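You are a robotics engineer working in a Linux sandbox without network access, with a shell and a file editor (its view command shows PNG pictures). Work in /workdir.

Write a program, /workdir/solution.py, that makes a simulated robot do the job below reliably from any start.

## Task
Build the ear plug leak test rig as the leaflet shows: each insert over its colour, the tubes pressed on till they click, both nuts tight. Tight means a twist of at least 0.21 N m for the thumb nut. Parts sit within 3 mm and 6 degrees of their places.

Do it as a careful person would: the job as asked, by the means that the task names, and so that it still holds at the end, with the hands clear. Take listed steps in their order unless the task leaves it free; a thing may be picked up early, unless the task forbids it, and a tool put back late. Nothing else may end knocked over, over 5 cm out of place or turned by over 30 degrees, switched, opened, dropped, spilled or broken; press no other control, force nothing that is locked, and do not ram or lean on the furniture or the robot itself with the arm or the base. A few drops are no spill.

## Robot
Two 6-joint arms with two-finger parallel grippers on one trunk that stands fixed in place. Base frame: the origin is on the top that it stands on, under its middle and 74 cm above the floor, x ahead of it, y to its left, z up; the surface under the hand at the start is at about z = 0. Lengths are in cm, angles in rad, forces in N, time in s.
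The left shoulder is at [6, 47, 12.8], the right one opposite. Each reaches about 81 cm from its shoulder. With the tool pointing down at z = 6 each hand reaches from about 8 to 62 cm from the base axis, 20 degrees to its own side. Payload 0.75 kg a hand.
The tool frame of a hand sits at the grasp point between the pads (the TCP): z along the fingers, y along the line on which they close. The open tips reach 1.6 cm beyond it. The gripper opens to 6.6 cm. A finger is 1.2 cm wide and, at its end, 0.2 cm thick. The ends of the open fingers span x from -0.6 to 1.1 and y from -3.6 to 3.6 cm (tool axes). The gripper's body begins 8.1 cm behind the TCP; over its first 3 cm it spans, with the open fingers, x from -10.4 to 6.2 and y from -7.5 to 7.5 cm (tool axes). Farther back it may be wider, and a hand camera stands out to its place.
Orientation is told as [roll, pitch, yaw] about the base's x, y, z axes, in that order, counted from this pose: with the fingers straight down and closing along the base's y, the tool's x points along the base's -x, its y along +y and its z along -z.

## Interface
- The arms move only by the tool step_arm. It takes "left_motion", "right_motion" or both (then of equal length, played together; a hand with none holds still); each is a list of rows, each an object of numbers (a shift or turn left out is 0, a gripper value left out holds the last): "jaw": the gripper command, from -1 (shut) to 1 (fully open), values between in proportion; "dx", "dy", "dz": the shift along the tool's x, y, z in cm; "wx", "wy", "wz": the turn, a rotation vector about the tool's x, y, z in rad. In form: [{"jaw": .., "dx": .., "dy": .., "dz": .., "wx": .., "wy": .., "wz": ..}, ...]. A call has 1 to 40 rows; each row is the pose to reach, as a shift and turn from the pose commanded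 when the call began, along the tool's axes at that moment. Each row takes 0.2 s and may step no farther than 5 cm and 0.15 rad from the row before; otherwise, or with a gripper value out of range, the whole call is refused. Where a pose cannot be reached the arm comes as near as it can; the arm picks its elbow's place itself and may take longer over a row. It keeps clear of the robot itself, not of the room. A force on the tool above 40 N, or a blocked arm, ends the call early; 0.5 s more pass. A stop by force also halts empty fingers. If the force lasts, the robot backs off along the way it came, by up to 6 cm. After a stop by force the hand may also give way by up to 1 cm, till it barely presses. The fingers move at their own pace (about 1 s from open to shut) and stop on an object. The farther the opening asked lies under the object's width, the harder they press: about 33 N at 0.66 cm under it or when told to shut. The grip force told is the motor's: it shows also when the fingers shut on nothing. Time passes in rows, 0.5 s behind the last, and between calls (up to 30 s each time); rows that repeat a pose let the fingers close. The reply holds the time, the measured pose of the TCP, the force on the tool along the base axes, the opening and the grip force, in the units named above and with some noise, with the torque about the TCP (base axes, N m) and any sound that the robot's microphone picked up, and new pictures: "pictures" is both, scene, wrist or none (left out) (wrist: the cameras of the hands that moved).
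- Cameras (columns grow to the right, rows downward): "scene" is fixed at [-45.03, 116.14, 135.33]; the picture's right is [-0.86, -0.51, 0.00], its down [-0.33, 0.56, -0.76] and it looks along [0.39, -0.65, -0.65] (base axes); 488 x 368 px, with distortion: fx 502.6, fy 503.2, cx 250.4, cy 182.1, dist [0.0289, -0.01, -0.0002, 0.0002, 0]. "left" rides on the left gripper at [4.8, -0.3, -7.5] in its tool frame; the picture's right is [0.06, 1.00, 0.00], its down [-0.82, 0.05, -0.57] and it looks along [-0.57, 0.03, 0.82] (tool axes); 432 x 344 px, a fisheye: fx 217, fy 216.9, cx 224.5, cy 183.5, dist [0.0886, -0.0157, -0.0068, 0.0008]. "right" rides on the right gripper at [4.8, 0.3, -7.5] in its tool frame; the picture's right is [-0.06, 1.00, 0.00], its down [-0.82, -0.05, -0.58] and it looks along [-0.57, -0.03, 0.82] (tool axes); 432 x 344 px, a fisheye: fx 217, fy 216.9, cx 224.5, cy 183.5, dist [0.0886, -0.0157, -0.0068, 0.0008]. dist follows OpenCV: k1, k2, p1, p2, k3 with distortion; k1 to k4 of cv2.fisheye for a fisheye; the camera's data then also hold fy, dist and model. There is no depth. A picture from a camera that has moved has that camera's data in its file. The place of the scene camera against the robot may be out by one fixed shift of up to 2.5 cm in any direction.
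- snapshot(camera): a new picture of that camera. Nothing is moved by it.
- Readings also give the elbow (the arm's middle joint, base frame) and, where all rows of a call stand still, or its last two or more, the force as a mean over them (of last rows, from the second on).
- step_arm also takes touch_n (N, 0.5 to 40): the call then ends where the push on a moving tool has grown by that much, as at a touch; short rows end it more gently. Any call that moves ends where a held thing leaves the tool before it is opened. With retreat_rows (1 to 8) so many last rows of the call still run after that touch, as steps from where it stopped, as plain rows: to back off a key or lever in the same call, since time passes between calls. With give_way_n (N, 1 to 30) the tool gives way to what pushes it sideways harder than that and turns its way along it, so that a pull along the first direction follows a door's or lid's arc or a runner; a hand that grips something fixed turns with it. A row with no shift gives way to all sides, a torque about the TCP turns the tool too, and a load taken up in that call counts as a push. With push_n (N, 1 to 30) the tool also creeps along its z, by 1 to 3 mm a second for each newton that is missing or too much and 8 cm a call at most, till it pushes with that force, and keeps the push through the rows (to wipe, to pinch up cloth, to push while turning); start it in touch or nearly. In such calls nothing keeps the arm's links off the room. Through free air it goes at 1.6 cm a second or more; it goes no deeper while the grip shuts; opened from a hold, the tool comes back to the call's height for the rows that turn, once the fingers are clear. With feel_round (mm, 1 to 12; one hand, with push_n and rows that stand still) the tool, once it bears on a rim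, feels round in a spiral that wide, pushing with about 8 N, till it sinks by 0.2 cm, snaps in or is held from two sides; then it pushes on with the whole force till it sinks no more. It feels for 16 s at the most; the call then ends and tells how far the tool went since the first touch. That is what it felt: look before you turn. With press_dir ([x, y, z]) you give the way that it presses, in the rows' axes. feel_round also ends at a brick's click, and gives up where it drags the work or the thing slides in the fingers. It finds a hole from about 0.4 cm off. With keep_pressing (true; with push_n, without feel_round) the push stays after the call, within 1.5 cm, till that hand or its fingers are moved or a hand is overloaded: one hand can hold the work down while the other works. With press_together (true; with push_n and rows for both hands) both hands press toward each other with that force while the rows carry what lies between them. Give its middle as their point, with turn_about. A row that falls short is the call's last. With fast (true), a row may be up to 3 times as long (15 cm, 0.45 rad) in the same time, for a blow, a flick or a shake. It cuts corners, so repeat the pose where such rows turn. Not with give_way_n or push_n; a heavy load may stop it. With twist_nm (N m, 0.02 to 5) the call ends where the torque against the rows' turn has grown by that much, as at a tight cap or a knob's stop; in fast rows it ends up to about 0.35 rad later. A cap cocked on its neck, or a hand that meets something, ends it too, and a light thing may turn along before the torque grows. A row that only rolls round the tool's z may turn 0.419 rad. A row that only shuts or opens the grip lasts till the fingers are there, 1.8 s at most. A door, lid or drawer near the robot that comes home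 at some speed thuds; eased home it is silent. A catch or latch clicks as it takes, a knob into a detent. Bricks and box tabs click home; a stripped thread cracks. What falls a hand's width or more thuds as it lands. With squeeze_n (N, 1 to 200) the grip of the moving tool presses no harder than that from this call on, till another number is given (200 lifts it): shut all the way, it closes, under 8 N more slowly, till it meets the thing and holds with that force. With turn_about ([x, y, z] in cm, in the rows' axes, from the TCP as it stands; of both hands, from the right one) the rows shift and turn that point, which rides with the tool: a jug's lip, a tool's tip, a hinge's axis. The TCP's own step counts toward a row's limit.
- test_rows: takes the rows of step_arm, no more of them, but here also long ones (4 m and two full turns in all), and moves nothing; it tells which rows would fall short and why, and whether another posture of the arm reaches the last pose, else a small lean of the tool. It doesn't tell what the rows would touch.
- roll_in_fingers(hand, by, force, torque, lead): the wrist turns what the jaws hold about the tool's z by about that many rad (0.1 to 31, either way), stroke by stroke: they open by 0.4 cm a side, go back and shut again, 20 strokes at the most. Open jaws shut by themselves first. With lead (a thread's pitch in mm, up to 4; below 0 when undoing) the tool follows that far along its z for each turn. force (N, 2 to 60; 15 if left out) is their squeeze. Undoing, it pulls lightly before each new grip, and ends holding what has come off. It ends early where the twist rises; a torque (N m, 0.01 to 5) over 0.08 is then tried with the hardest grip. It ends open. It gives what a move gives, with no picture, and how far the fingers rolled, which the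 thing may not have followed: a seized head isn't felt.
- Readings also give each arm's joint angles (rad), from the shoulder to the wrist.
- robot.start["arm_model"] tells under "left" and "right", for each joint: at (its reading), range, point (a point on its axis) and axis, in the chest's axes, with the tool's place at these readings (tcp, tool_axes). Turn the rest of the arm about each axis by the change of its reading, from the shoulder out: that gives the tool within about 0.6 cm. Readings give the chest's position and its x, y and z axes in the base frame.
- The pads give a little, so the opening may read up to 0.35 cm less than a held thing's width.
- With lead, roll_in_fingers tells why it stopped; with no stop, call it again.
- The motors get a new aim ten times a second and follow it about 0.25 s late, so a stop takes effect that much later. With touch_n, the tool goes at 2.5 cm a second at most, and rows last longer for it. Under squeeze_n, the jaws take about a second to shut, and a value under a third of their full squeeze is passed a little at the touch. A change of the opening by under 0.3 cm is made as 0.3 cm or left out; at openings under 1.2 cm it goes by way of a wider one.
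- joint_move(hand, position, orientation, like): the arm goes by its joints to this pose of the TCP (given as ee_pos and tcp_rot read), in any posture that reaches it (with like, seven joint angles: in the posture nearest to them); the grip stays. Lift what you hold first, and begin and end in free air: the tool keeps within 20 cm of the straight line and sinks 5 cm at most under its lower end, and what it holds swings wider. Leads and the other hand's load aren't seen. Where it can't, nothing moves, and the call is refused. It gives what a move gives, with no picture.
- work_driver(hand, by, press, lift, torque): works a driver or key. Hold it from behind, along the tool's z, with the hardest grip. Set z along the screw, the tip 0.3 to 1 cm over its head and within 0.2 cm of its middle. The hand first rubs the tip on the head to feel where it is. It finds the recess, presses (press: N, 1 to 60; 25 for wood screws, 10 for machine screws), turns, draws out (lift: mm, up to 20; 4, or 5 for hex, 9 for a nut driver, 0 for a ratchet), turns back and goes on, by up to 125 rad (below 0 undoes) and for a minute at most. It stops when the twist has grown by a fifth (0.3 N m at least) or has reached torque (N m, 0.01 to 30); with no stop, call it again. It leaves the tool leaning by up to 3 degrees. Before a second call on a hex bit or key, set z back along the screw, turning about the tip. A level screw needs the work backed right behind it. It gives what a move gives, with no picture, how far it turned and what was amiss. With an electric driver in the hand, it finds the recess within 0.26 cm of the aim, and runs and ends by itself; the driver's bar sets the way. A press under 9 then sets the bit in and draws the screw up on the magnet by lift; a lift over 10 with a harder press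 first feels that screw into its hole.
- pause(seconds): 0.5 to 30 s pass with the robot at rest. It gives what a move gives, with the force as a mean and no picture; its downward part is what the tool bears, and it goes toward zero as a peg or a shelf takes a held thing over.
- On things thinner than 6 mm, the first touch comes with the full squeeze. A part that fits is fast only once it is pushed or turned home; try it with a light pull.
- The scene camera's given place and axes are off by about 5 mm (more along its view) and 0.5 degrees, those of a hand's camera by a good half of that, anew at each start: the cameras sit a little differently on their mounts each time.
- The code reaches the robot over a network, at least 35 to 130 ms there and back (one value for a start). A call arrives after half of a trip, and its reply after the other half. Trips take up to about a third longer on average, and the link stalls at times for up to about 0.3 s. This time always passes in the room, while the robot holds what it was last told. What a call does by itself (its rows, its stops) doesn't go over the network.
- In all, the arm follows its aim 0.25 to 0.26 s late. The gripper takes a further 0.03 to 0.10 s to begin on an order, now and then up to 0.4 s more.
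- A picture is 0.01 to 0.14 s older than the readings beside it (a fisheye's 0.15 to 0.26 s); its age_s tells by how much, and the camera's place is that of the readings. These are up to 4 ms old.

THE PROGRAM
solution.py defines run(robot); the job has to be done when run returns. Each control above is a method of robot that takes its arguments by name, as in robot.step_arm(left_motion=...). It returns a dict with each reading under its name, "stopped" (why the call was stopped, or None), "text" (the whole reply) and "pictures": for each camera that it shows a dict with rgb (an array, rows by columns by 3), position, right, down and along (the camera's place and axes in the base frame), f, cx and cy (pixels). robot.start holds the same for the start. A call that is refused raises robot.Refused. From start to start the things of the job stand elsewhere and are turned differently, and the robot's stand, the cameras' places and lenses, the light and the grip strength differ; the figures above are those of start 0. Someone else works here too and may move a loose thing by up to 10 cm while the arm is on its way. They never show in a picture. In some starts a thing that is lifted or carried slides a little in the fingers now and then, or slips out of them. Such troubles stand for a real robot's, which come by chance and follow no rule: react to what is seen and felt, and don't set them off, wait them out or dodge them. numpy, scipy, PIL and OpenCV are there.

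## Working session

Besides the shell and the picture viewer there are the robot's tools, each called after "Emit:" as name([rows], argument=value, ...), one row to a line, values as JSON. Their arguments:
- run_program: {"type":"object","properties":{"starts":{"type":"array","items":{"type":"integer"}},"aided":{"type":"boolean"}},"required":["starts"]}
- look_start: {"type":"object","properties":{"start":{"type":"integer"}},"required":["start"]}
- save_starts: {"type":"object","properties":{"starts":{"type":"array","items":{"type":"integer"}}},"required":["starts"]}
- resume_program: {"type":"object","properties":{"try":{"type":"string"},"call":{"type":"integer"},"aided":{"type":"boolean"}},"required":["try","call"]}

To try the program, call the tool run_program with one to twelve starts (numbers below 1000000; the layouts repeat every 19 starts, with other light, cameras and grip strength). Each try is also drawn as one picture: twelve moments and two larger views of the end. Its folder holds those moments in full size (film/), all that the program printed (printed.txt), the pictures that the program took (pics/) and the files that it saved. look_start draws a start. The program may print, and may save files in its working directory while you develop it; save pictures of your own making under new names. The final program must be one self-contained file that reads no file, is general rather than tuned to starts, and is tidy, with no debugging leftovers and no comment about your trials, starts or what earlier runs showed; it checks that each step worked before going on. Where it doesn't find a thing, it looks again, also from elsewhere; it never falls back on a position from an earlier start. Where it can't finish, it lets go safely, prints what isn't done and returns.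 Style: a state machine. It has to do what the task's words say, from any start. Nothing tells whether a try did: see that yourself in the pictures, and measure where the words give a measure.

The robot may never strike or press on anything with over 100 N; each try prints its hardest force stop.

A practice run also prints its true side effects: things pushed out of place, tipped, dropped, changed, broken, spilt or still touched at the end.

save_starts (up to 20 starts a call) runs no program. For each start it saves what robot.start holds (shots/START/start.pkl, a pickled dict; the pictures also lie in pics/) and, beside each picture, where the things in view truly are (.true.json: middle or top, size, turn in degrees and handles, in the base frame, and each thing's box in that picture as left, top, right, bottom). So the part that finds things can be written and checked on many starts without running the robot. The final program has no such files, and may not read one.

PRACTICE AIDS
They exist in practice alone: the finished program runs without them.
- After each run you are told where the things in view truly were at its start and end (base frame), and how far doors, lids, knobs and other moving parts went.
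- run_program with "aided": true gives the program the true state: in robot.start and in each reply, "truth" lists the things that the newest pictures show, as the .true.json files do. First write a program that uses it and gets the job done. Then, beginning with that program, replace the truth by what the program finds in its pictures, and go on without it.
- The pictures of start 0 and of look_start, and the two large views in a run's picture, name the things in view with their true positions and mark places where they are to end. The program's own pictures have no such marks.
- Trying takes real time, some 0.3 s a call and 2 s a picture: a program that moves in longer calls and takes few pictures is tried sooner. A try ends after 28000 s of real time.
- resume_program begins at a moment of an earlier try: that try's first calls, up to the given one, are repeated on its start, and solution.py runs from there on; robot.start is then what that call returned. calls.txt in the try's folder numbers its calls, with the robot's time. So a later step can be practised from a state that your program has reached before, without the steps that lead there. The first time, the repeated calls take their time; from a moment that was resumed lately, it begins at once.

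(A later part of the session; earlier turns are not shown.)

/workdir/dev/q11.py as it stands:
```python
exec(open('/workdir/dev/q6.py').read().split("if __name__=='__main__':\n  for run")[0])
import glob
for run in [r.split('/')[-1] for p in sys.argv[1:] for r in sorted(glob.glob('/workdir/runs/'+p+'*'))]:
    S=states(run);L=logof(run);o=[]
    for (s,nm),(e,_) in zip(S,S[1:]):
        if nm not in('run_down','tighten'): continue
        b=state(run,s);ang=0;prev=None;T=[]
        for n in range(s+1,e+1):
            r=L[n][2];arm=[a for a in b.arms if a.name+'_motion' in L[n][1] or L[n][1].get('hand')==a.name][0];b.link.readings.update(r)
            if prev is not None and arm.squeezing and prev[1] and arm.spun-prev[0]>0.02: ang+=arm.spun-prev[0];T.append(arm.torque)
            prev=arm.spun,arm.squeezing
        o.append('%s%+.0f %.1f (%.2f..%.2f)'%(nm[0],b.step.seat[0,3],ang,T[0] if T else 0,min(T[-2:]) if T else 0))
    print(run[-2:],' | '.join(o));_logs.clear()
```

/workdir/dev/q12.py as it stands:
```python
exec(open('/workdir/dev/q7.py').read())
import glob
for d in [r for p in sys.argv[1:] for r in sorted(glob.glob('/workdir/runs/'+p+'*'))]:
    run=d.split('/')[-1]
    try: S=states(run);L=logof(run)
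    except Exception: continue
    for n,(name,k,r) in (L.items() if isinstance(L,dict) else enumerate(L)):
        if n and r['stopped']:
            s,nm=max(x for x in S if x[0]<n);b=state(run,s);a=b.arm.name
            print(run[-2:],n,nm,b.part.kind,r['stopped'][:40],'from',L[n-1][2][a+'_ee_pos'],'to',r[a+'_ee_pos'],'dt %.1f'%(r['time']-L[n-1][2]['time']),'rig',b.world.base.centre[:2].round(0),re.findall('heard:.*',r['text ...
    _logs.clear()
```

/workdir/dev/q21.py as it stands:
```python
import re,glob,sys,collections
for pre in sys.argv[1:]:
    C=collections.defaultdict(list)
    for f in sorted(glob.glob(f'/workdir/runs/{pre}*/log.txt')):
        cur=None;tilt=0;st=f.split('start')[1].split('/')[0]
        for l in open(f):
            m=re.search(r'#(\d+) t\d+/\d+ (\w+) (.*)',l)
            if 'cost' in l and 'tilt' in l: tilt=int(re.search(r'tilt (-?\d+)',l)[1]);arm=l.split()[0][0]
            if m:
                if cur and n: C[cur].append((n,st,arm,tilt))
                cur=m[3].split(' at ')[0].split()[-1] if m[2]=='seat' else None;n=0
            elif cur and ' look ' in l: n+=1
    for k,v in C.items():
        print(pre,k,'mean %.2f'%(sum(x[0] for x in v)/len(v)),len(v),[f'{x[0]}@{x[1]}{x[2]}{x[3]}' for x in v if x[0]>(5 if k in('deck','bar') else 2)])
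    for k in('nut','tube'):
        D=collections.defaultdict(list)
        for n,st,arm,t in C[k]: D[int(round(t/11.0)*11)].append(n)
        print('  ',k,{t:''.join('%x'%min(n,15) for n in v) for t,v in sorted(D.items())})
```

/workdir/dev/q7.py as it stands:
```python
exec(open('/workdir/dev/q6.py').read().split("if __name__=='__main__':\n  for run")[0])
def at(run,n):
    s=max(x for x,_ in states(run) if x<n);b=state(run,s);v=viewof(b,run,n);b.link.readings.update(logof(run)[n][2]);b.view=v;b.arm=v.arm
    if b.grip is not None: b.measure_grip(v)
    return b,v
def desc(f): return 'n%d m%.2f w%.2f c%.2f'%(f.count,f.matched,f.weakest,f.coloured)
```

Emit:
run_program(starts=[126,127,130,134,135,136,137,138,139,140,141,142])

```text
start 126: the program ran to its end; ended at 1728 s after 844 calls; force stops 0; side effects: none; picture: runs/077_start126/film.png
truly, at the start (base frame, cm): leak rig base middle [28.4, 3.1, 9.5], turned -85.0 degrees; drip tray middle [15.1, -6.9, 1.3], turned -105.0 degrees; deck plate middle [40.1, 1.7, 0.5], turned 84.0 degrees; canal insert middle [19.9, -22.3, 2.2], turned 29.0 degrees; canal insert middle [12.5, -31.6, 2.2], turned 145.0 degrees; canal insert middle [17.7, 14.8, 2.2], turned -137.0 degrees; clamp bar middle [33.0, -28.5, 0.6], turned 0.0 degrees; water tube middle [26.3, -37.8, 1.5], turned -47.0 degrees; water tube middle [40.1, -36.9, 1.5], turned 2.0 degrees; water tube middle [35.9, -19.8, 1.5], turned -136.0 degrees; thumb nut middle [20.9, 30.9, 0.8], turned -6.0 degrees; thumb nut middle [8.3, 6.9, 0.8], turned -58.0 degrees; leak rig leaflet middle [55.4, -4.0, 13.3], turned -90.0 degrees
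truly, at the end (base frame, cm): leak rig base middle [28.0, 3.0, 9.5], turned -86.0 degrees; drip tray middle [28.0, 2.8, 2.9], turned -86.0 degrees; deck plate middle [28.1, 3.0, 6.1], turned 94.0 degrees; canal insert middle [27.7, 8.1, 7.8], turned 5.0 degrees; canal insert middle [28.1, 3.0, 7.8], turned -56.0 degrees; canal insert middle [28.4, -2.2, 7.8], turned -23.0 degrees; clamp bar middle [28.1, 3.1, 16.4], turned 94.0 degrees; water tube middle [27.7, 8.1, 11.8], turned 25.0 degrees; water tube middle [28.1, 3.0, 11.8], turned 130.0 degrees; water tube middle [28.4, -2.2, 11.8], turned 17.0 degrees; thumb nut middle [28.7, -6.8, 17.7], turned 23.0 degrees; thumb nut middle [27.4, 12.8, 17.7], turned 114.0 degrees; teal swim shirt middle [28.3, 62.0, 3.0], its own corners (two of the hem, then the upper outer ends) [[20.6, 64.1, 0.2], [27.2, 59.1, 0.5], [27.1, 53.4, 0.1], [22.8, 70.9, 0.1]], the middle of its top edge [38.2, 59.5, 0.9], 18% lying open
left 0 real 2624 s

start 127: the program ran to its end; ended at 1860 s after 867 calls; force stops 0; side effects: none; picture: runs/077_start127/film.png
truly, at the start (base frame, cm): leak rig base middle [32.3, -2.6, 9.5], turned -91.0 degrees; drip tray middle [21.5, 5.5, 1.3], turned -96.0 degrees; deck plate middle [12.1, 30.8, 0.5], turned -15.0 degrees; canal insert middle [38.8, -29.4, 2.2], turned 108.0 degrees; canal insert middle [44.9, -0.4, 2.2], turned 162.0 degrees; canal insert middle [42.7, -8.2, 2.2], turned -65.0 degrees; clamp bar middle [39.0, -39.8, 0.6], turned 11.0 degrees; water tube middle [22.2, -19.6, 1.5], turned 12.0 degrees; water tube middle [11.3, -6.9, 1.5], turned -78.0 degrees; water tube middle [35.7, -21.7, 1.5], turned -92.0 degrees; thumb nut middle [44.1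, 9.4, 0.8], turned 98.0 degrees; thumb nut middle [12.4, 9.0, 0.8], turned -10.0 degrees; leak rig leaflet middle [60.2, -4.2, 13.3], turned -90.0 degrees
truly, at the end (base frame, cm): leak rig base middle [32.2, -2.7, 9.5], turned -92.0 degrees; drip tray middle [32.2, -2.5, 2.9], turned -92.0 degrees; deck plate middle [32.2, -2.7, 6.1], turned -92.0 degrees; canal insert middle [32.4, 2.6, 7.8], turned -170.0 degrees; canal insert middle [32.2, -2.7, 7.8], turned -164.0 degrees; canal insert middle [32.1, -7.9, 7.8], turned -54.0 degrees; clamp bar middle [32.3, -2.6, 16.4], turned 88.0 degrees; water tube middle [32.4, 2.6, 11.8], turned -155.0 degrees; water tube middle [32.2, -2.7, 11.8], turned 59.0 degrees; water tube middle [32.1, -7.9, 11.8], turned -168.0 degrees; thumb nut middle [31.9, -12.5, 17.7], turned -62.0 degrees; thumb nut middle [32.6, 7.1, 17.7], turned -135.0 degrees; teal swim shirt middle [33.3, 62.0, 3.0], its own corners (two of the hem, then the upper outer ends) [[25.6, 64.1, 0.2], [32.2, 59.1, 0.5], [32.1, 53.4, 0.1], [27.8, 70.9, 0.1]], the middle of its top edge [43.1, 59.5, 0.9], 18% lying open
left 0 real 2729 s
#302 approach tube: the part is not where it was

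start 130: the program ran to its end; ended at 1888 s after 865 calls; force stops 0; side effects: none; picture: runs/077_start130/film.png
truly, at the start (base frame, cm): leak rig base middle [31.3, -0.8, 9.5], turned -105.0 degrees; drip tray middle [12.7, 1.5, 1.3], turned 55.0 degrees; deck plate middle [30.1, 17.2, 0.5], turned 2.0 degrees; canal insert middle [37.8, -35.8, 2.2], turned -95.0 degrees; canal insert middle [18.4, -35.4, 2.2], turned -58.0 degrees; canal insert middle [23.6, 25.9, 2.2], turned -3.0 degrees; clamp bar middle [35.9, -28.6, 0.6], turned 0.0 degrees; water tube middle [26.6, -41.1, 1.5], turned 32.0 degrees; water tube middle [5.7, -21.9, 1.5], turned 90.0 degrees; water tube middle [17.0, -19.8, 1.5], turned -49.0 degrees; thumb nut middle [35.1, 27.5, 0.8], turned 171.0 degrees; thumb nut middle [11.8, 22.4, 0.8], turned -46.0 degrees; teal swim shirt middle [28.3, 62.0, 3.0], its own corners (two of the hem, then the upper outer ends) [[20.6, 64.1, 0.2], [27.2, 59.1, 0.5], [27.1, 53.4, 0.1], [22.8, 70.9, 0.1]], the middle of its top edge [38.1, 59.5, 0.9], 18% lying open
truly, at the end (base frame, cm): leak rig base middle [31.2, -0.8, 9.5], turned -106.0 degrees; drip tray middle [31.1, -0.9, 2.9], turned 75.0 degrees; deck plate middle [31.1, -0.8, 6.1], turned -106.0 degrees; canal insert middle [32.4, 4.2, 7.8], turned -74.0 degrees; canal insert middle [31.1, -0.8, 7.8], turned -162.0 degrees; canal insert middle [29.7, -5.8, 7.8], turned -5.0 degrees; clamp bar middle [31.2, -0.8, 16.4], turned 74.0 degrees; water tube middle [32.4, 4.2, 11.8], turned -170.0 degrees; water tube middle [31.1, -0.8, 11.8], turned -77.0 degrees; water tube middle [29.7, -5.8, 11.8], turned -6.0 degrees; thumb nut middle [33.8, 8.6, 17.7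], turned 81.0 degrees; thumb nut middle [28.5, -10.3, 17.7], turned 176.0 degrees; teal swim shirt middle [28.3, 62.0, 3.0], its own corners (two of the hem, then the upper outer ends) [[20.6, 64.1, 0.2], [27.2, 59.1, 0.5], [27.1, 53.4, 0.1], [22.8, 70.9, 0.1]], the middle of its top edge [38.1, 59.5, 0.9], 18% lying open
left 0 real 2856 s

start 134: the program ran to its end; ended at 2221 s after 1080 calls; force stops 0; side effects: none; picture: runs/077_start134/film.png
truly, at the start (base frame, cm): leak rig base middle [36.8, -4.9, 9.5], turned -91.0 degrees; drip tray middle [18.8, -11.3, 1.3], turned -71.0 degrees; deck plate middle [40.7, 20.8, 0.5], turned 86.0 degrees; canal insert middle [18.7, 4.0, 2.2], turned 42.0 degrees; canal insert middle [45.1, -39.1, 2.2], turned 29.0 degrees; canal insert middle [27.9, 12.5, 2.2], turned 75.0 degrees; clamp bar middle [23.8, -28.0, 0.6], turned -22.0 degrees; water tube middle [21.2, -42.0, 1.5], turned 3.0 degrees; water tube middle [43.9, -23.6, 1.5], turned -32.0 degrees; water tube middle [33.4, -45.3, 1.5], turned -111.0 degrees; thumb nut middle [45.8, -8.2, 0.8], turned -51.0 degrees; thumb nut middle [18.8, 19.7, 0.8], turned 36.0 degrees; teal swim shirt middle [33.3, 57.0, 3.0], its own corners (two of the hem, then the upper outer ends) [[25.6, 59.1, 0.2], [32.2, 54.1, 0.5], [32.1, 48.4, 0.1], [27.8, 65.9, 0.1]], the middle of its top edge [43.2, 54.5, 0.9], 18% lying open
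truly, at the end (base frame, cm): leak rig base middle [36.2, -2.5, 9.5], turned -90.0 degrees; drip tray middle [36.3, -2.4, 2.9], turned -90.0 degrees; deck plate middle [36.1, -2.4, 6.1], turned 90.0 degrees; canal insert middle [36.1, 2.8, 7.8], turned 49.0 degrees; canal insert middle [36.1, -2.4, 7.8], turned 74.0 degrees; canal insert middle [36.0, -7.6, 7.8], turned 11.0 degrees; clamp bar middle [36.2, -2.4, 16.4], turned -90.0 degrees; water tube middle [36.1, -2.4, 11.8], turned -48.0 degrees; water tube middle [36.0, -7.6, 11.8], turned -165.0 degrees; water tube middle [36.1, 2.8, 11.8], turned 30.0 degrees; thumb nut middle [36.2, 7.3, 17.8], turned 14.0 degrees; thumb nut middle [36.1, -12.3, 17.7], turned 156.0 degrees; teal swim shirt middle [33.3, 57.0, 3.0], its own corners (two of the hem, then the upper outer ends) [[25.6, 59.1, 0.2], [32.2, 54.1, 0.5], [32.1, 48.4, 0.1], [27.8, 65.9, 0.1]], the middle of its top edge [43.2, 54.5, 0.9], 18% lying open
left 0 real 3165 s
#335 grasp tube: the arm has stopped (out of reach)
#686 carry nut: the arm has stopped (stopped in row 14 (right hand): the held thing le
#758 seat nut: the part is blocked

start 135: the program ran to its end; ended at 2023 s after 945 calls; force stops 0; side effects: none; picture: runs/077_start135/film.png
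truly, at the start (base frame, cm): leak rig base middle [28.0, -4.0, 9.5], turned -90.0 degrees; drip tray middle [13.9, 4.0, 1.3], turned 46.0 degrees; deck plate middle [30.2, 20.3, 0.5], turned -19.0 degrees; canal insert middle [11.5, -15.0, 2.2], turned 68.0 degrees; canal insert middle [27.1, -37.4, 2.2], turned -77.0 degrees; canal insert middle [13.9, 24.3, 2.2], turned 111.0 degrees; clamp bar middle [28.4, -26.3, 0.6], turned -8.0 degrees; water tube middle [5.2, -25.0, 1.5], turned 164.0 degrees; water tube middle [37.6, -2.0, 1.5], turned -56.0 degrees; water tube middle [37.3, -16.2, 1.5], turned 136.0 degrees; thumb nut middle [2.5, 13.9, 0.8], turned 80.0 degrees; thumb nut middle [37.5, 10.0, 0.8], turned -15.0 degrees; leak rig leaflet middle [53.1, -3.1, 13.3], turned -90.0 degrees
truly, at the end (base frame, cm): leak rig base middle [28.1, -3.7, 9.5], turned -88.0 degrees; drip tray middle [28.1, -3.8, 2.9], turned 93.0 degrees; deck plate middle [28.0, -3.6, 6.1], turned -87.0 degrees; canal insert middle [27.8, 1.5, 7.8], turned -69.0 degrees; canal insert middle [28.0, -3.6, 7.8], turned -39.0 degrees; canal insert middle [28.3, -8.8, 7.8], turned -170.0 degrees; clamp bar middle [28.1, -3.6, 16.4], turned 92.0 degrees; water tube middle [27.8, 1.5, 11.8], turned -150.0 degrees; water tube middle [28.3, -8.8, 11.8], turned 17.0 degrees; water tube middle [28.0, -3.6, 11.8], turned -116.0 degrees; thumb nut middle [27.6, 6.1, 17.7], turned -15.0 degrees; thumb nut middle [28.5, -13.5, 17.7], turned 128.0 degrees; teal swim shirt middle [28.3, 62.0, 3.0], its own corners (two of the hem, then the upper outer ends) [[20.6, 64.1, 0.2], [27.2, 59.1, 0.5], [27.1, 53.4, 0.1], [22.8, 70.9, 0.1]], the middle of its top edge [38.1, 59.5, 0.9], 18% lying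 open
left 0 real 2983 s

start 136: the program ran to its end; ended at 1866 s after 852 calls; force stops 0; side effects: none; picture: runs/077_start136/film.png
truly, at the start (base frame, cm): leak rig base middle [26.7, -7.0, 9.5], turned -85.0 degrees; drip tray middle [21.4, 19.7, 1.3], turned 89.0 degrees; deck plate middle [37.9, 25.2, 0.5], turned -97.0 degrees; canal insert middle [39.2, -9.7, 2.2], turned 59.0 degrees; canal insert middle [13.0, -17.5, 2.2], turned -137.0 degrees; canal insert middle [39.4, -1.2, 2.2], turned 101.0 degrees; clamp bar middle [33.0, -28.5, 0.6], turned 0.0 degrees; water tube middle [33.1, -38.4, 1.5], turned -114.0 degrees; water tube middle [13.1, -4.1, 1.5], turned -76.0 degrees; water tube middle [42.1, -21.4, 1.5], turned -137.0 degrees; thumb nut middle [29.1, 20.8, 0.8], turned 135.0 degrees; thumb nut middle [13.1, 26.5, 0.8], turned -179.0 degrees; leak rig leaflet middle [55.4, -4.0, 13.3], turned -90.0 degrees
truly, at the end (base frame, cm): leak rig base middle [26.6, -6.9, 9.5], turned -86.0 degrees; drip tray middle [26.6, -7.1, 2.9], turned 94.0 degrees; deck plate middle [26.5, -6.9, 6.1], turned -86.0 degrees; canal insert middle [26.1, -1.7, 7.8], turned -48.0 degrees; canal insert middle [26.6, -6.9, 7.8], turned -147.0 degrees; canal insert middle [27.0, -12.1, 7.8], turned 81.0 degrees; clamp bar middle [26.6, -6.9, 16.4], turned 94.0 degrees; water tube middle [26.1, -1.7, 11.8], turned 42.0 degrees; water tube middle [27.0, -12.1, 11.8], turned 16.0 degrees; water tube middle [26.6, -6.9, 11.8], turned -119.0 degrees; thumb nut middle [25.9, 2.8, 17.7], turned -16.0 degrees; thumb nut middle [27.3, -16.7, 17.7], turned 88.0 degrees; teal swim shirt middle [28.3, 62.0, 3.0], its own corners (two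 of the hem, then the upper outer ends) [[20.6, 64.1, 0.2], [27.2, 59.1, 0.5], [27.1, 53.4, 0.1], [22.8, 70.9, 0.1]], the middle of its top edge [38.1, 59.5, 0.9], 18% lying open
left 0 real 2708 s
#83 grasp deck: the fingers did not close on the part

start 137: the program ran to its end; ended at 1929 s after 898 calls; force stops 0; side effects: none; picture: runs/077_start137/film.png
truly, at the start (base frame, cm): leak rig base middle [28.0, -2.6, 9.5], turned -88.0 degrees; drip tray middle [13.5, -0.4, 1.3], turned -120.0 degrees; deck plate middle [27.0, 19.7, 0.5], turned -10.0 degrees; canal insert middle [14.4, -32.0, 2.2], turned 171.0 degrees; canal insert middle [18.8, -19.4, 2.2], turned -172.0 degrees; canal insert middle [40.0, -3.5, 2.2], turned 101.0 degrees; clamp bar middle [21.3, -37.1, 0.6], turned -88.0 degrees; water tube middle [4.4, -16.7, 1.5], turned -126.0 degrees; water tube middle [39.6, 8.0, 1.5], turned -19.0 degrees; water tube middle [33.3, -32.6, 1.5], turned 33.0 degrees; thumb nut middle [14.3, 30.6, 0.8], turned 44.0 degrees; thumb nut middle [10.1, 13.7, 0.8], turned 104.0 degrees; teal swim shirt middle [28.3, 62.0, 3.0], its own corners (two of the hem, then the upper outer ends) [[20.6, 64.1, 0.2], [27.2, 59.1, 0.5], [27.1, 53.4, 0.1], [22.8, 70.9, 0.1]], the middle of its top edge [38.1, 59.5, 0.9], 18% lying open
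truly, at the end (base frame, cm): leak rig base middle [28.3, -2.3, 9.5], turned -90.0 degrees; drip tray middle [28.4, -2.5, 2.9], turned -90.0 degrees; deck plate middle [28.3, -2.3, 6.1], turned -90.0 degrees; canal insert middle [28.3, 2.9, 7.8], turned 81.0 degrees; canal insert middle [28.3, -2.3, 7.8], turned 172.0 degrees; canal insert middle [28.4, -7.5, 7.8], turned 105.0 degrees; clamp bar middle [28.3, -2.4, 16.4], turned 90.0 degrees; water tube middle [28.3, -2.3, 11.8], turned 60.0 degrees; water tube middle [28.4, -7.5, 11.8], turned 16.0 degrees; water tube middle [28.3, 2.9, 11.8], turned -150.0 degrees; thumb nut middle [28.3, -12.1, 17.7], turned -102.0 degrees; thumb nut middle [28.3, 7.5, 17.7], turned -19.0 degrees; teal swim shirt middle [28.3, 62.0, 3.0], its own corners (two of the hem, then the upper outer ends) [[20.6, 64.1, 0.2], [27.2, 59.1, 0.5], [27.1, 53.4, 0.1], [22.8, 70.9, 0.1]], the middle of its top edge [38.1, 59.5, 0.9], 18% lying open
left 0 real 2798 s

start 138: the program ran to its end; ended at 1963 s after 881 calls; force stops 0; side effects: none; picture: runs/077_start138/film.png
truly, at the start (base frame, cm): leak rig base middle [27.7, -1.4, 9.5], turned 89.0 degrees; drip tray middle [18.3, -0.3, 1.3], turned -89.0 degrees; deck plate middle [15.1, 32.0, 0.5], turned -167.0 degrees; canal insert middle [26.6, -40.6, 2.2], turned 175.0 degrees; canal insert middle [21.7, -28.0, 2.2], turned 11.0 degrees; canal insert middle [40.1, 20.8, 2.2], turned -159.0 degrees; clamp bar middle [10.6, -18.7, 0.6], turned -170.0 degrees; water tube middle [35.5, -37.1, 1.5], turned -20.0 degrees; water tube middle [38.1, 0.2, 1.5], turned -72.0 degrees; water tube middle [38.8, -10.1, 1.5], turned -62.0 degrees; thumb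 nut middle [7.8, -6.0, 0.8], turned 151.0 degrees; thumb nut middle [22.9, 18.0, 0.8], turned 97.0 degrees; leak rig leaflet middle [55.2, -8.4, 13.3], turned -90.0 degrees
truly, at the end (base frame, cm): leak rig base middle [27.6, -1.3, 9.5], turned 88.0 degrees; drip tray middle [27.7, -1.4, 2.9], turned -92.0 degrees; deck plate middle [27.6, -1.3, 6.1], turned 88.0 degrees; canal insert middle [27.5, -6.5, 7.8], turned -150.0 degrees; canal insert middle [27.6, -1.3, 7.8], turned 65.0 degrees; canal insert middle [27.8, 3.9, 7.8], turned 179.0 degrees; clamp bar middle [27.6, -1.4, 16.4], turned -92.0 degrees; water tube middle [27.5, -6.5, 11.8], turned -136.0 degrees; water tube middle [27.8, 3.9, 11.8], turned -17.0 degrees; water tube middle [27.6, -1.3, 11.8], turned -62.0 degrees; thumb nut middle [27.3, -11.1, 17.7], turned 145.0 degrees; thumb nut middle [27.9, 8.4, 17.7], turned 45.0 degrees; teal swim shirt middle [28.3, 62.0, 3.0], its own corners (two of the hem, then the upper outer ends) [[20.6, 64.1, 0.2], [27.2, 59.1, 0.5], [27.1, 53.4, 0.1], [22.8, 70.9, 0.1]], the middle of its top edge [38.1, 59.5, 0.9], 18% lying open
left 0 real 2830 s
#181 approach insert: the part is not where it was

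start 139: the program ran to its end; ended at 2049 s after 904 calls; force stops 0; side effects: none; picture: runs/077_start139/film.png
truly, at the start (base frame, cm): leak rig base middle [33.4, -13.7, 9.5], turned 150.0 degrees; drip tray middle [11.1, -10.5, 1.3], turned -99.0 degrees; deck plate middle [33.8, 29.4, 0.5], turned 5.0 degrees; canal insert middle [34.0, 8.9, 2.2], turned -141.0 degrees; canal insert middle [19.4, -30.7, 2.2], turned -144.0 degrees; canal insert middle [34.0, 17.0, 2.2], turned 138.0 degrees; clamp bar middle [36.2, -41.0, 0.6], turned -87.0 degrees; water tube middle [28.0, -31.8, 1.5], turned -38.0 degrees; water tube middle [44.2, -9.3, 1.5], turned 145.0 degrees; water tube middle [45.1, 6.5, 1.5], turned -96.0 degrees; thumb nut middle [42.2, 16.7, 0.8], turned -38.0 degrees; thumb nut middle [21.9, 13.9, 0.8], turned -58.0 degrees; leak rig leaflet middle [60.4, -9.0, 13.3], turned -90.0 degrees
truly, at the end (base frame, cm): leak rig base middle [32.9, -14.4, 9.5], turned 149.0 degrees; drip tray middle [33.0, -14.4, 2.9], turned 149.0 degrees; deck plate middle [32.9, -14.4, 6.1], turned 149.0 degrees; canal insert middle [37.3, -17.1, 7.8], turned 122.0 degrees; canal insert middle [32.9, -14.4, 7.8], turned 3.0 degrees; canal insert middle [28.4, -11.7, 7.8], turned -154.0 degrees; clamp bar middle [32.9, -14.4, 16.4], turned 149.0 degrees; water tube middle [32.9, -14.4, 11.8], turned 116.0 degrees; water tube middle [28.4, -11.7, 11.8], turned -135.0 degrees; water tube middle [37.3, -17.1, 11.8], turned 13.0 degrees; thumb nut middle [24.5, -9.3, 17.7], turned -126.0 degrees; thumb nut middle [41.3, -19.4, 17.7], turned 143.0 degrees
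left 0 real 2848 s
#101 approach deck: the part is not where it was

start 140: the program ran to its end; ended at 2275 s after 1002 calls; force stops 0; side effects: none; picture: runs/077_start140/film.png
truly, at the start (base frame, cm): leak rig base middle [28.0, -4.0, 9.5], turned -90.0 degrees; drip tray middle [17.9, -11.7, 1.3], turned -88.0 degrees; deck plate middle [30.4, 34.3, 0.5], turned -21.0 degrees; canal insert middle [33.4, -20.3, 2.2], turned 55.0 degrees; canal insert middle [38.4, -6.2, 2.2], turned 108.0 degrees; canal insert middle [16.6, 9.1, 2.2], turned -113.0 degrees; clamp bar middle [28.8, -36.4, 0.6], turned -66.0 degrees; water tube middle [7.7, -17.5, 1.5], turned -54.0 degrees; water tube middle [10.3, -30.9, 1.5], turned -164.0 degrees; water tube middle [37.6, 3.9, 1.5], turned 150.0 degrees; thumb nut middle [9.0, 0.5, 0.8], turned 174.0 degrees; thumb nut middle [31.7, 22.4, 0.8], turned -148.0 degrees; leak rig leaflet middle [54.1, -5.1, 13.3], turned -95.0 degrees
truly, at the end (base frame, cm): leak rig base middle [27.9, -3.7, 9.5], turned -90.0 degrees; drip tray middle [27.8, -3.9, 2.9], turned 91.0 degrees; deck plate middle [27.8, -3.7, 6.1], turned -90.0 degrees; canal insert middle [27.8, 1.5, 7.8], turned -89.0 degrees; canal insert middle [27.8, -3.7, 7.8], turned 116.0 degrees; canal insert middle [27.9, -8.9, 7.8], turned -138.0 degrees; clamp bar middle [27.9, -3.7, 16.4], turned -90.0 degrees; water tube middle [27.8, 1.5, 11.8], turned 28.0 degrees; water tube middle [27.8, -3.7, 11.8], turned -120.0 degrees; water tube middle [27.9, -8.9, 11.8], turned -163.0 degrees; thumb nut middle [27.9, -13.5, 17.7], turned 50.0 degrees; thumb nut middle [27.8, 6.1, 17.8], turned -101.0 degrees; teal swim shirt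 middle [28.3, 62.0, 3.0], its own corners (two of the hem, then the upper outer ends) [[20.6, 64.1, 0.2], [27.2, 59.1, 0.5], [27.1, 53.4, 0.1], [22.8, 70.9, 0.1]], the middle of its top edge [38.1, 59.5, 0.9], 18% lying open
left 0 real 3303 s
#42 approach tray: the part is not where it was
#74 seat tray: the arm has stopped (stopped in row 20 (left hand): the held thing lef
#95 check tray: the part is not in its place

start 141: the program ran to its end; ended at 1972 s after 882 calls; force stops 0; side effects: none; picture: runs/077_start141/film.png
truly, at the start (base frame, cm): leak rig base middle [31.9, -7.9, 9.5], turned -88.0 degrees; drip tray middle [22.5, -9.0, 1.3], turned -90.0 degrees; deck plate middle [26.2, 11.2, 0.5], turned 8.0 degrees; canal insert middle [42.7, -17.2, 2.2], turned -153.0 degrees; canal insert middle [38.9, -26.4, 2.2], turned -15.0 degrees; canal insert middle [27.9, 24.5, 2.2], turned 68.0 degrees; clamp bar middle [34.4, -38.4, 0.6], turned -9.0 degrees; water tube middle [27.4, -27.4, 1.5], turned -51.0 degrees; water tube middle [11.4, -29.5, 1.5], turned 131.0 degrees; water tube middle [15.1, -22.4, 1.5], turned -80.0 degrees; thumb nut middle [13.4, -14.4, 0.8], turned -53.0 degrees; thumb nut middle [9.6, 6.2, 0.8], turned 91.0 degrees; teal swim shirt middle [33.3, 57.0, 3.0], its own corners (two of the hem, then the upper outer ends) [[25.6, 59.1, 0.2], [32.2, 54.1, 0.5], [32.1, 48.4, 0.1], [27.8, 65.9, 0.1]], the middle of its top edge [43.2, 54.5, 0.9], 18% lying open
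truly, at the end (base frame, cm): leak rig base middle [31.8, -5.5, 9.5], turned -89.0 degrees; drip tray middle [31.7, -5.5, 2.9], turned -89.0 degrees; deck plate middle [31.8, -5.6, 6.1], turned 91.0 degrees; canal insert middle [31.7, -0.3, 7.8], turned 97.0 degrees; canal insert middle [31.8, -5.6, 7.8], turned 38.0 degrees; canal insert middle [31.8, -10.8, 7.8], turned 58.0 degrees; clamp bar middle [31.8, -5.5, 16.4], turned 91.0 degrees; water tube middle [31.8, -10.8, 11.8], turned 3.0 degrees; water tube middle [31.8, -5.6, 11.8], turned -119.0 degrees; water tube middle [31.7, -0.3, 11.8], turned 46.0 degrees; thumb nut middle [31.9, -15.3, 17.7], turned 177.0 degrees; thumb nut middle [31.7, 4.3, 17.7], turned -90.0 degrees; teal swim shirt middle [33.3, 57.0, 3.0], its own corners (two of the hem, then the upper outer ends) [[25.6, 59.1, 0.2], [32.2, 54.1, 0.5], [32.1, 48.4, 0.1], [27.8, 65.9, 0.1]], the middle of its top edge [43.2, 54.5, 0.9], 18% lying open
left 0 real 2972 s
#82 arrive deck: the arm has stopped (stopped in row 11 (left hand): the held thing lef

start 142: the program ran to its end; ended at 2143 s after 923 calls; force stops 0; side effects: none; picture: runs/077_start142/film.png
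truly, at the start (base frame, cm): leak rig base middle [27.1, -4.5, 9.5], turned -89.0 degrees; drip tray middle [16.4, -13.2, 1.3], turned -100.0 degrees; deck plate middle [33.6, 29.0, 0.5], turned -83.0 degrees; canal insert middle [29.8, -35.3, 2.2], turned 169.0 degrees; canal insert middle [-0.9, -15.7, 2.2], turned 7.0 degrees; canal insert middle [25.8, 14.0, 2.2], turned -164.0 degrees; clamp bar middle [44.9, -35.1, 0.6], turned 104.0 degrees; water tube middle [38.9, 5.8, 1.5], turned -18.0 degrees; water tube middle [12.8, -27.3, 1.5], turned -86.0 degrees; water tube middle [31.8, -27.3, 1.5], turned 148.0 degrees; thumb nut middle [-1.7, 7.8, 0.8], turned -173.0 degrees; thumb nut middle [12.5, 12.6, 0.8], turned -175.0 degrees; teal swim shirt middle [28.3, 62.0, 3.0], its own corners (two of the hem, then the upper outer ends) [[20.6, 64.1, 0.2], [27.2, 59.1, 0.5], [27.1, 53.4, 0.1], [22.8, 70.9, 0.1]], the middle of its top edge [38.1, 59.5, 0.9], 18% lying open
truly, at the end (base frame, cm): leak rig base middle [27.2, -4.5, 9.5], turned -91.0 degrees; drip tray middle [27.3, -4.3, 2.9], turned -90.0 degrees; deck plate middle [27.2, -4.4, 6.1], turned -91.0 degrees; canal insert middle [27.3, 0.7, 7.8], turned 55.0 degrees; canal insert middle [27.2, -4.5, 7.8], turned 6.0 degrees; canal insert middle [27.2, -9.6, 7.8], turned 127.0 degrees; clamp bar middle [27.2, -4.4, 16.4], turned -91.0 degrees; water tube middle [27.2, -9.6, 11.8], turned 13.0 degrees; water tube middle [27.3, 0.7, 11.8], turned 34.0 degrees; water tube middle [27.2, -4.5, 11.8], turned 53.0 degrees; thumb nut middle [27.1, -14.3, 17.7], turned 75.0 degrees; thumb nut middle [27.3, 5.3, 17.7], turned 36.0 degrees; teal swim shirt middle [28.3, 62.0, 3.0], its own corners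 (two of the hem, then the upper outer ends) [[20.6, 64.1, 0.2], [27.2, 59.1, 0.5], [27.1, 53.4, 0.1], [22.8, 70.9, 0.1]], the middle of its top edge [38.1, 59.5, 0.9], 18% lying open
left 0 real 3035 s
#576 grasp nut: the arm has stopped (stopped in row 13 (right hand): the held thing le
```

```bash
cd /workdir; python dev/q11.py 077; python dev/q21.py 077; python dev/q12.py 077; ls runs/077_start134 | grep -v -E '^v[0-9]|^state'
```

```text
26 r-10 34.9 (0.04..0.06) | r+10 34.9 (0.05..0.04) | t+10 3.2 (0.06..0.12) | t-10 5.2 (0.08..0.39) | t+10 0.1 (0.48..0.48)
27 r-10 34.9 (0.02..0.04) | r+10 34.9 (0.01..0.04) | t+10 4.6 (0.07..0.13) | t-10 5.2 (-0.00..0.40) | t+10 0.1 (0.34..0.45)
30 r-10 34.9 (-0.01..0.01) | r+10 34.9 (0.02..0.04) | t+10 4.2 (0.05..0.12) | t-10 4.0 (0.01..0.42) | t+10 1.1 (0.28..0.42)
34 r-10 34.9 (0.04..0.01) | r+10 34.9 (0.02..0.04) | t+10 5.2 (0.04..0.11) | t-10 7.1 (0.05..0.40) | t+10 0.1 (0.50..0.50)
35 r-10 34.9 (-0.02..0.03) | r+10 34.9 (0.03..0.03) | t+10 4.0 (0.06..0.12) | t-10 4.9 (0.02..0.42) | t+10 0.1 (0.44..0.44)
36 r-10 34.9 (0.02..0.05) | r+10 34.9 (0.05..0.05) | t+10 3.2 (0.02..0.11) | t-10 4.9 (0.05..0.40) | t+10 0.1 (0.48..0.48)
37 r-10 34.9 (0.03..0.00) | r+10 34.9 (0.06..0.02) | t+10 4.7 (0.03..0.16) | t-10 5.0 (0.05..0.46) | t+10 0.3 (0.11..0.45)
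38 r-10 34.9 (0.04..0.00) | r+10 34.9 (0.08..0.04) | t+10 4.5 (0.04..0.12) | t-10 4.4 (0.04..0.38) | t+10 0.1 (0.40..0.40)
39 r-10 34.9 (0.02..0.05) | r+10 34.9 (0.05..0.03) | t+10 3.3 (0.06..0.12) | t-10 5.2 (0.05..0.43) | t+10 0.3 (0.10..0.53)
40 r-10 34.9 (0.03..0.02) | r+10 34.9 (0.05..0.01) | t+10 5.5 (0.06..0.11) | t-10 7.7 (0.07..0.39) | t+10 0.2 (0.18..0.43)
41 r-10 34.9 (0.07..0.01) | r+10 34.9 (0.02..0.01) | t+10 4.7 (0.05..0.11) | t-10 5.0 (0.09..0.39) | t+10 0.3 (0.13..0.44)
42 r-10 34.9 (0.07..0.06) | r+10 34.9 (0.05..0.01) | t+10 3.4 (0.06..0.11) | t-10 5.1 (0.07..0.39) | t+10 0.3 (0.13..0.47)
077 tray mean 1.08 12 []
077 deck mean 2.33 12 []
077 insert mean 1.00 36 []
077 tube mean 1.11 36 []
077 bar mean 2.92 12 ['10@135r0']
077 nut mean 2.12 25 ['8@126l-17', '9@134l0', '6@134r0', '5@141r0']
   nut {-22: '81', 0: '2112196121111111111511', 22: '2'}
   tube {-55: '11211211111111211111111111111211', 55: '1111'}
34 686 carry nut stopped in row 14 (right hand): the held from [14.06, -0.35, 7.56] to [30.38, -6.91, 18.79] dt 4.5 rig [36. -2.] ['heard: thud']
40 74 seat tray stopped in row 20 (left hand): the held  from [28.01, -3.69, 14.26] to [28.16, -3.83, 5.12] dt 5.7 rig [28. -4.] []
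41 82 carry deck stopped in row 11 (left hand): the held  from [26.03, 10.88, 7.03] to [23.57, 8.89, 7.15] dt 4.1 rig [32. -8.] []
42 576 grasp nut stopped in row 13 (right hand): the held from [12.59, 1.08, 2.07] to [12.49, 1.23, 7.94] dt 3.7 rig [27. -4.] []
calls.txt
film
film.png
log.pkl
log.txt
pics
printed.txt
solution.py
```

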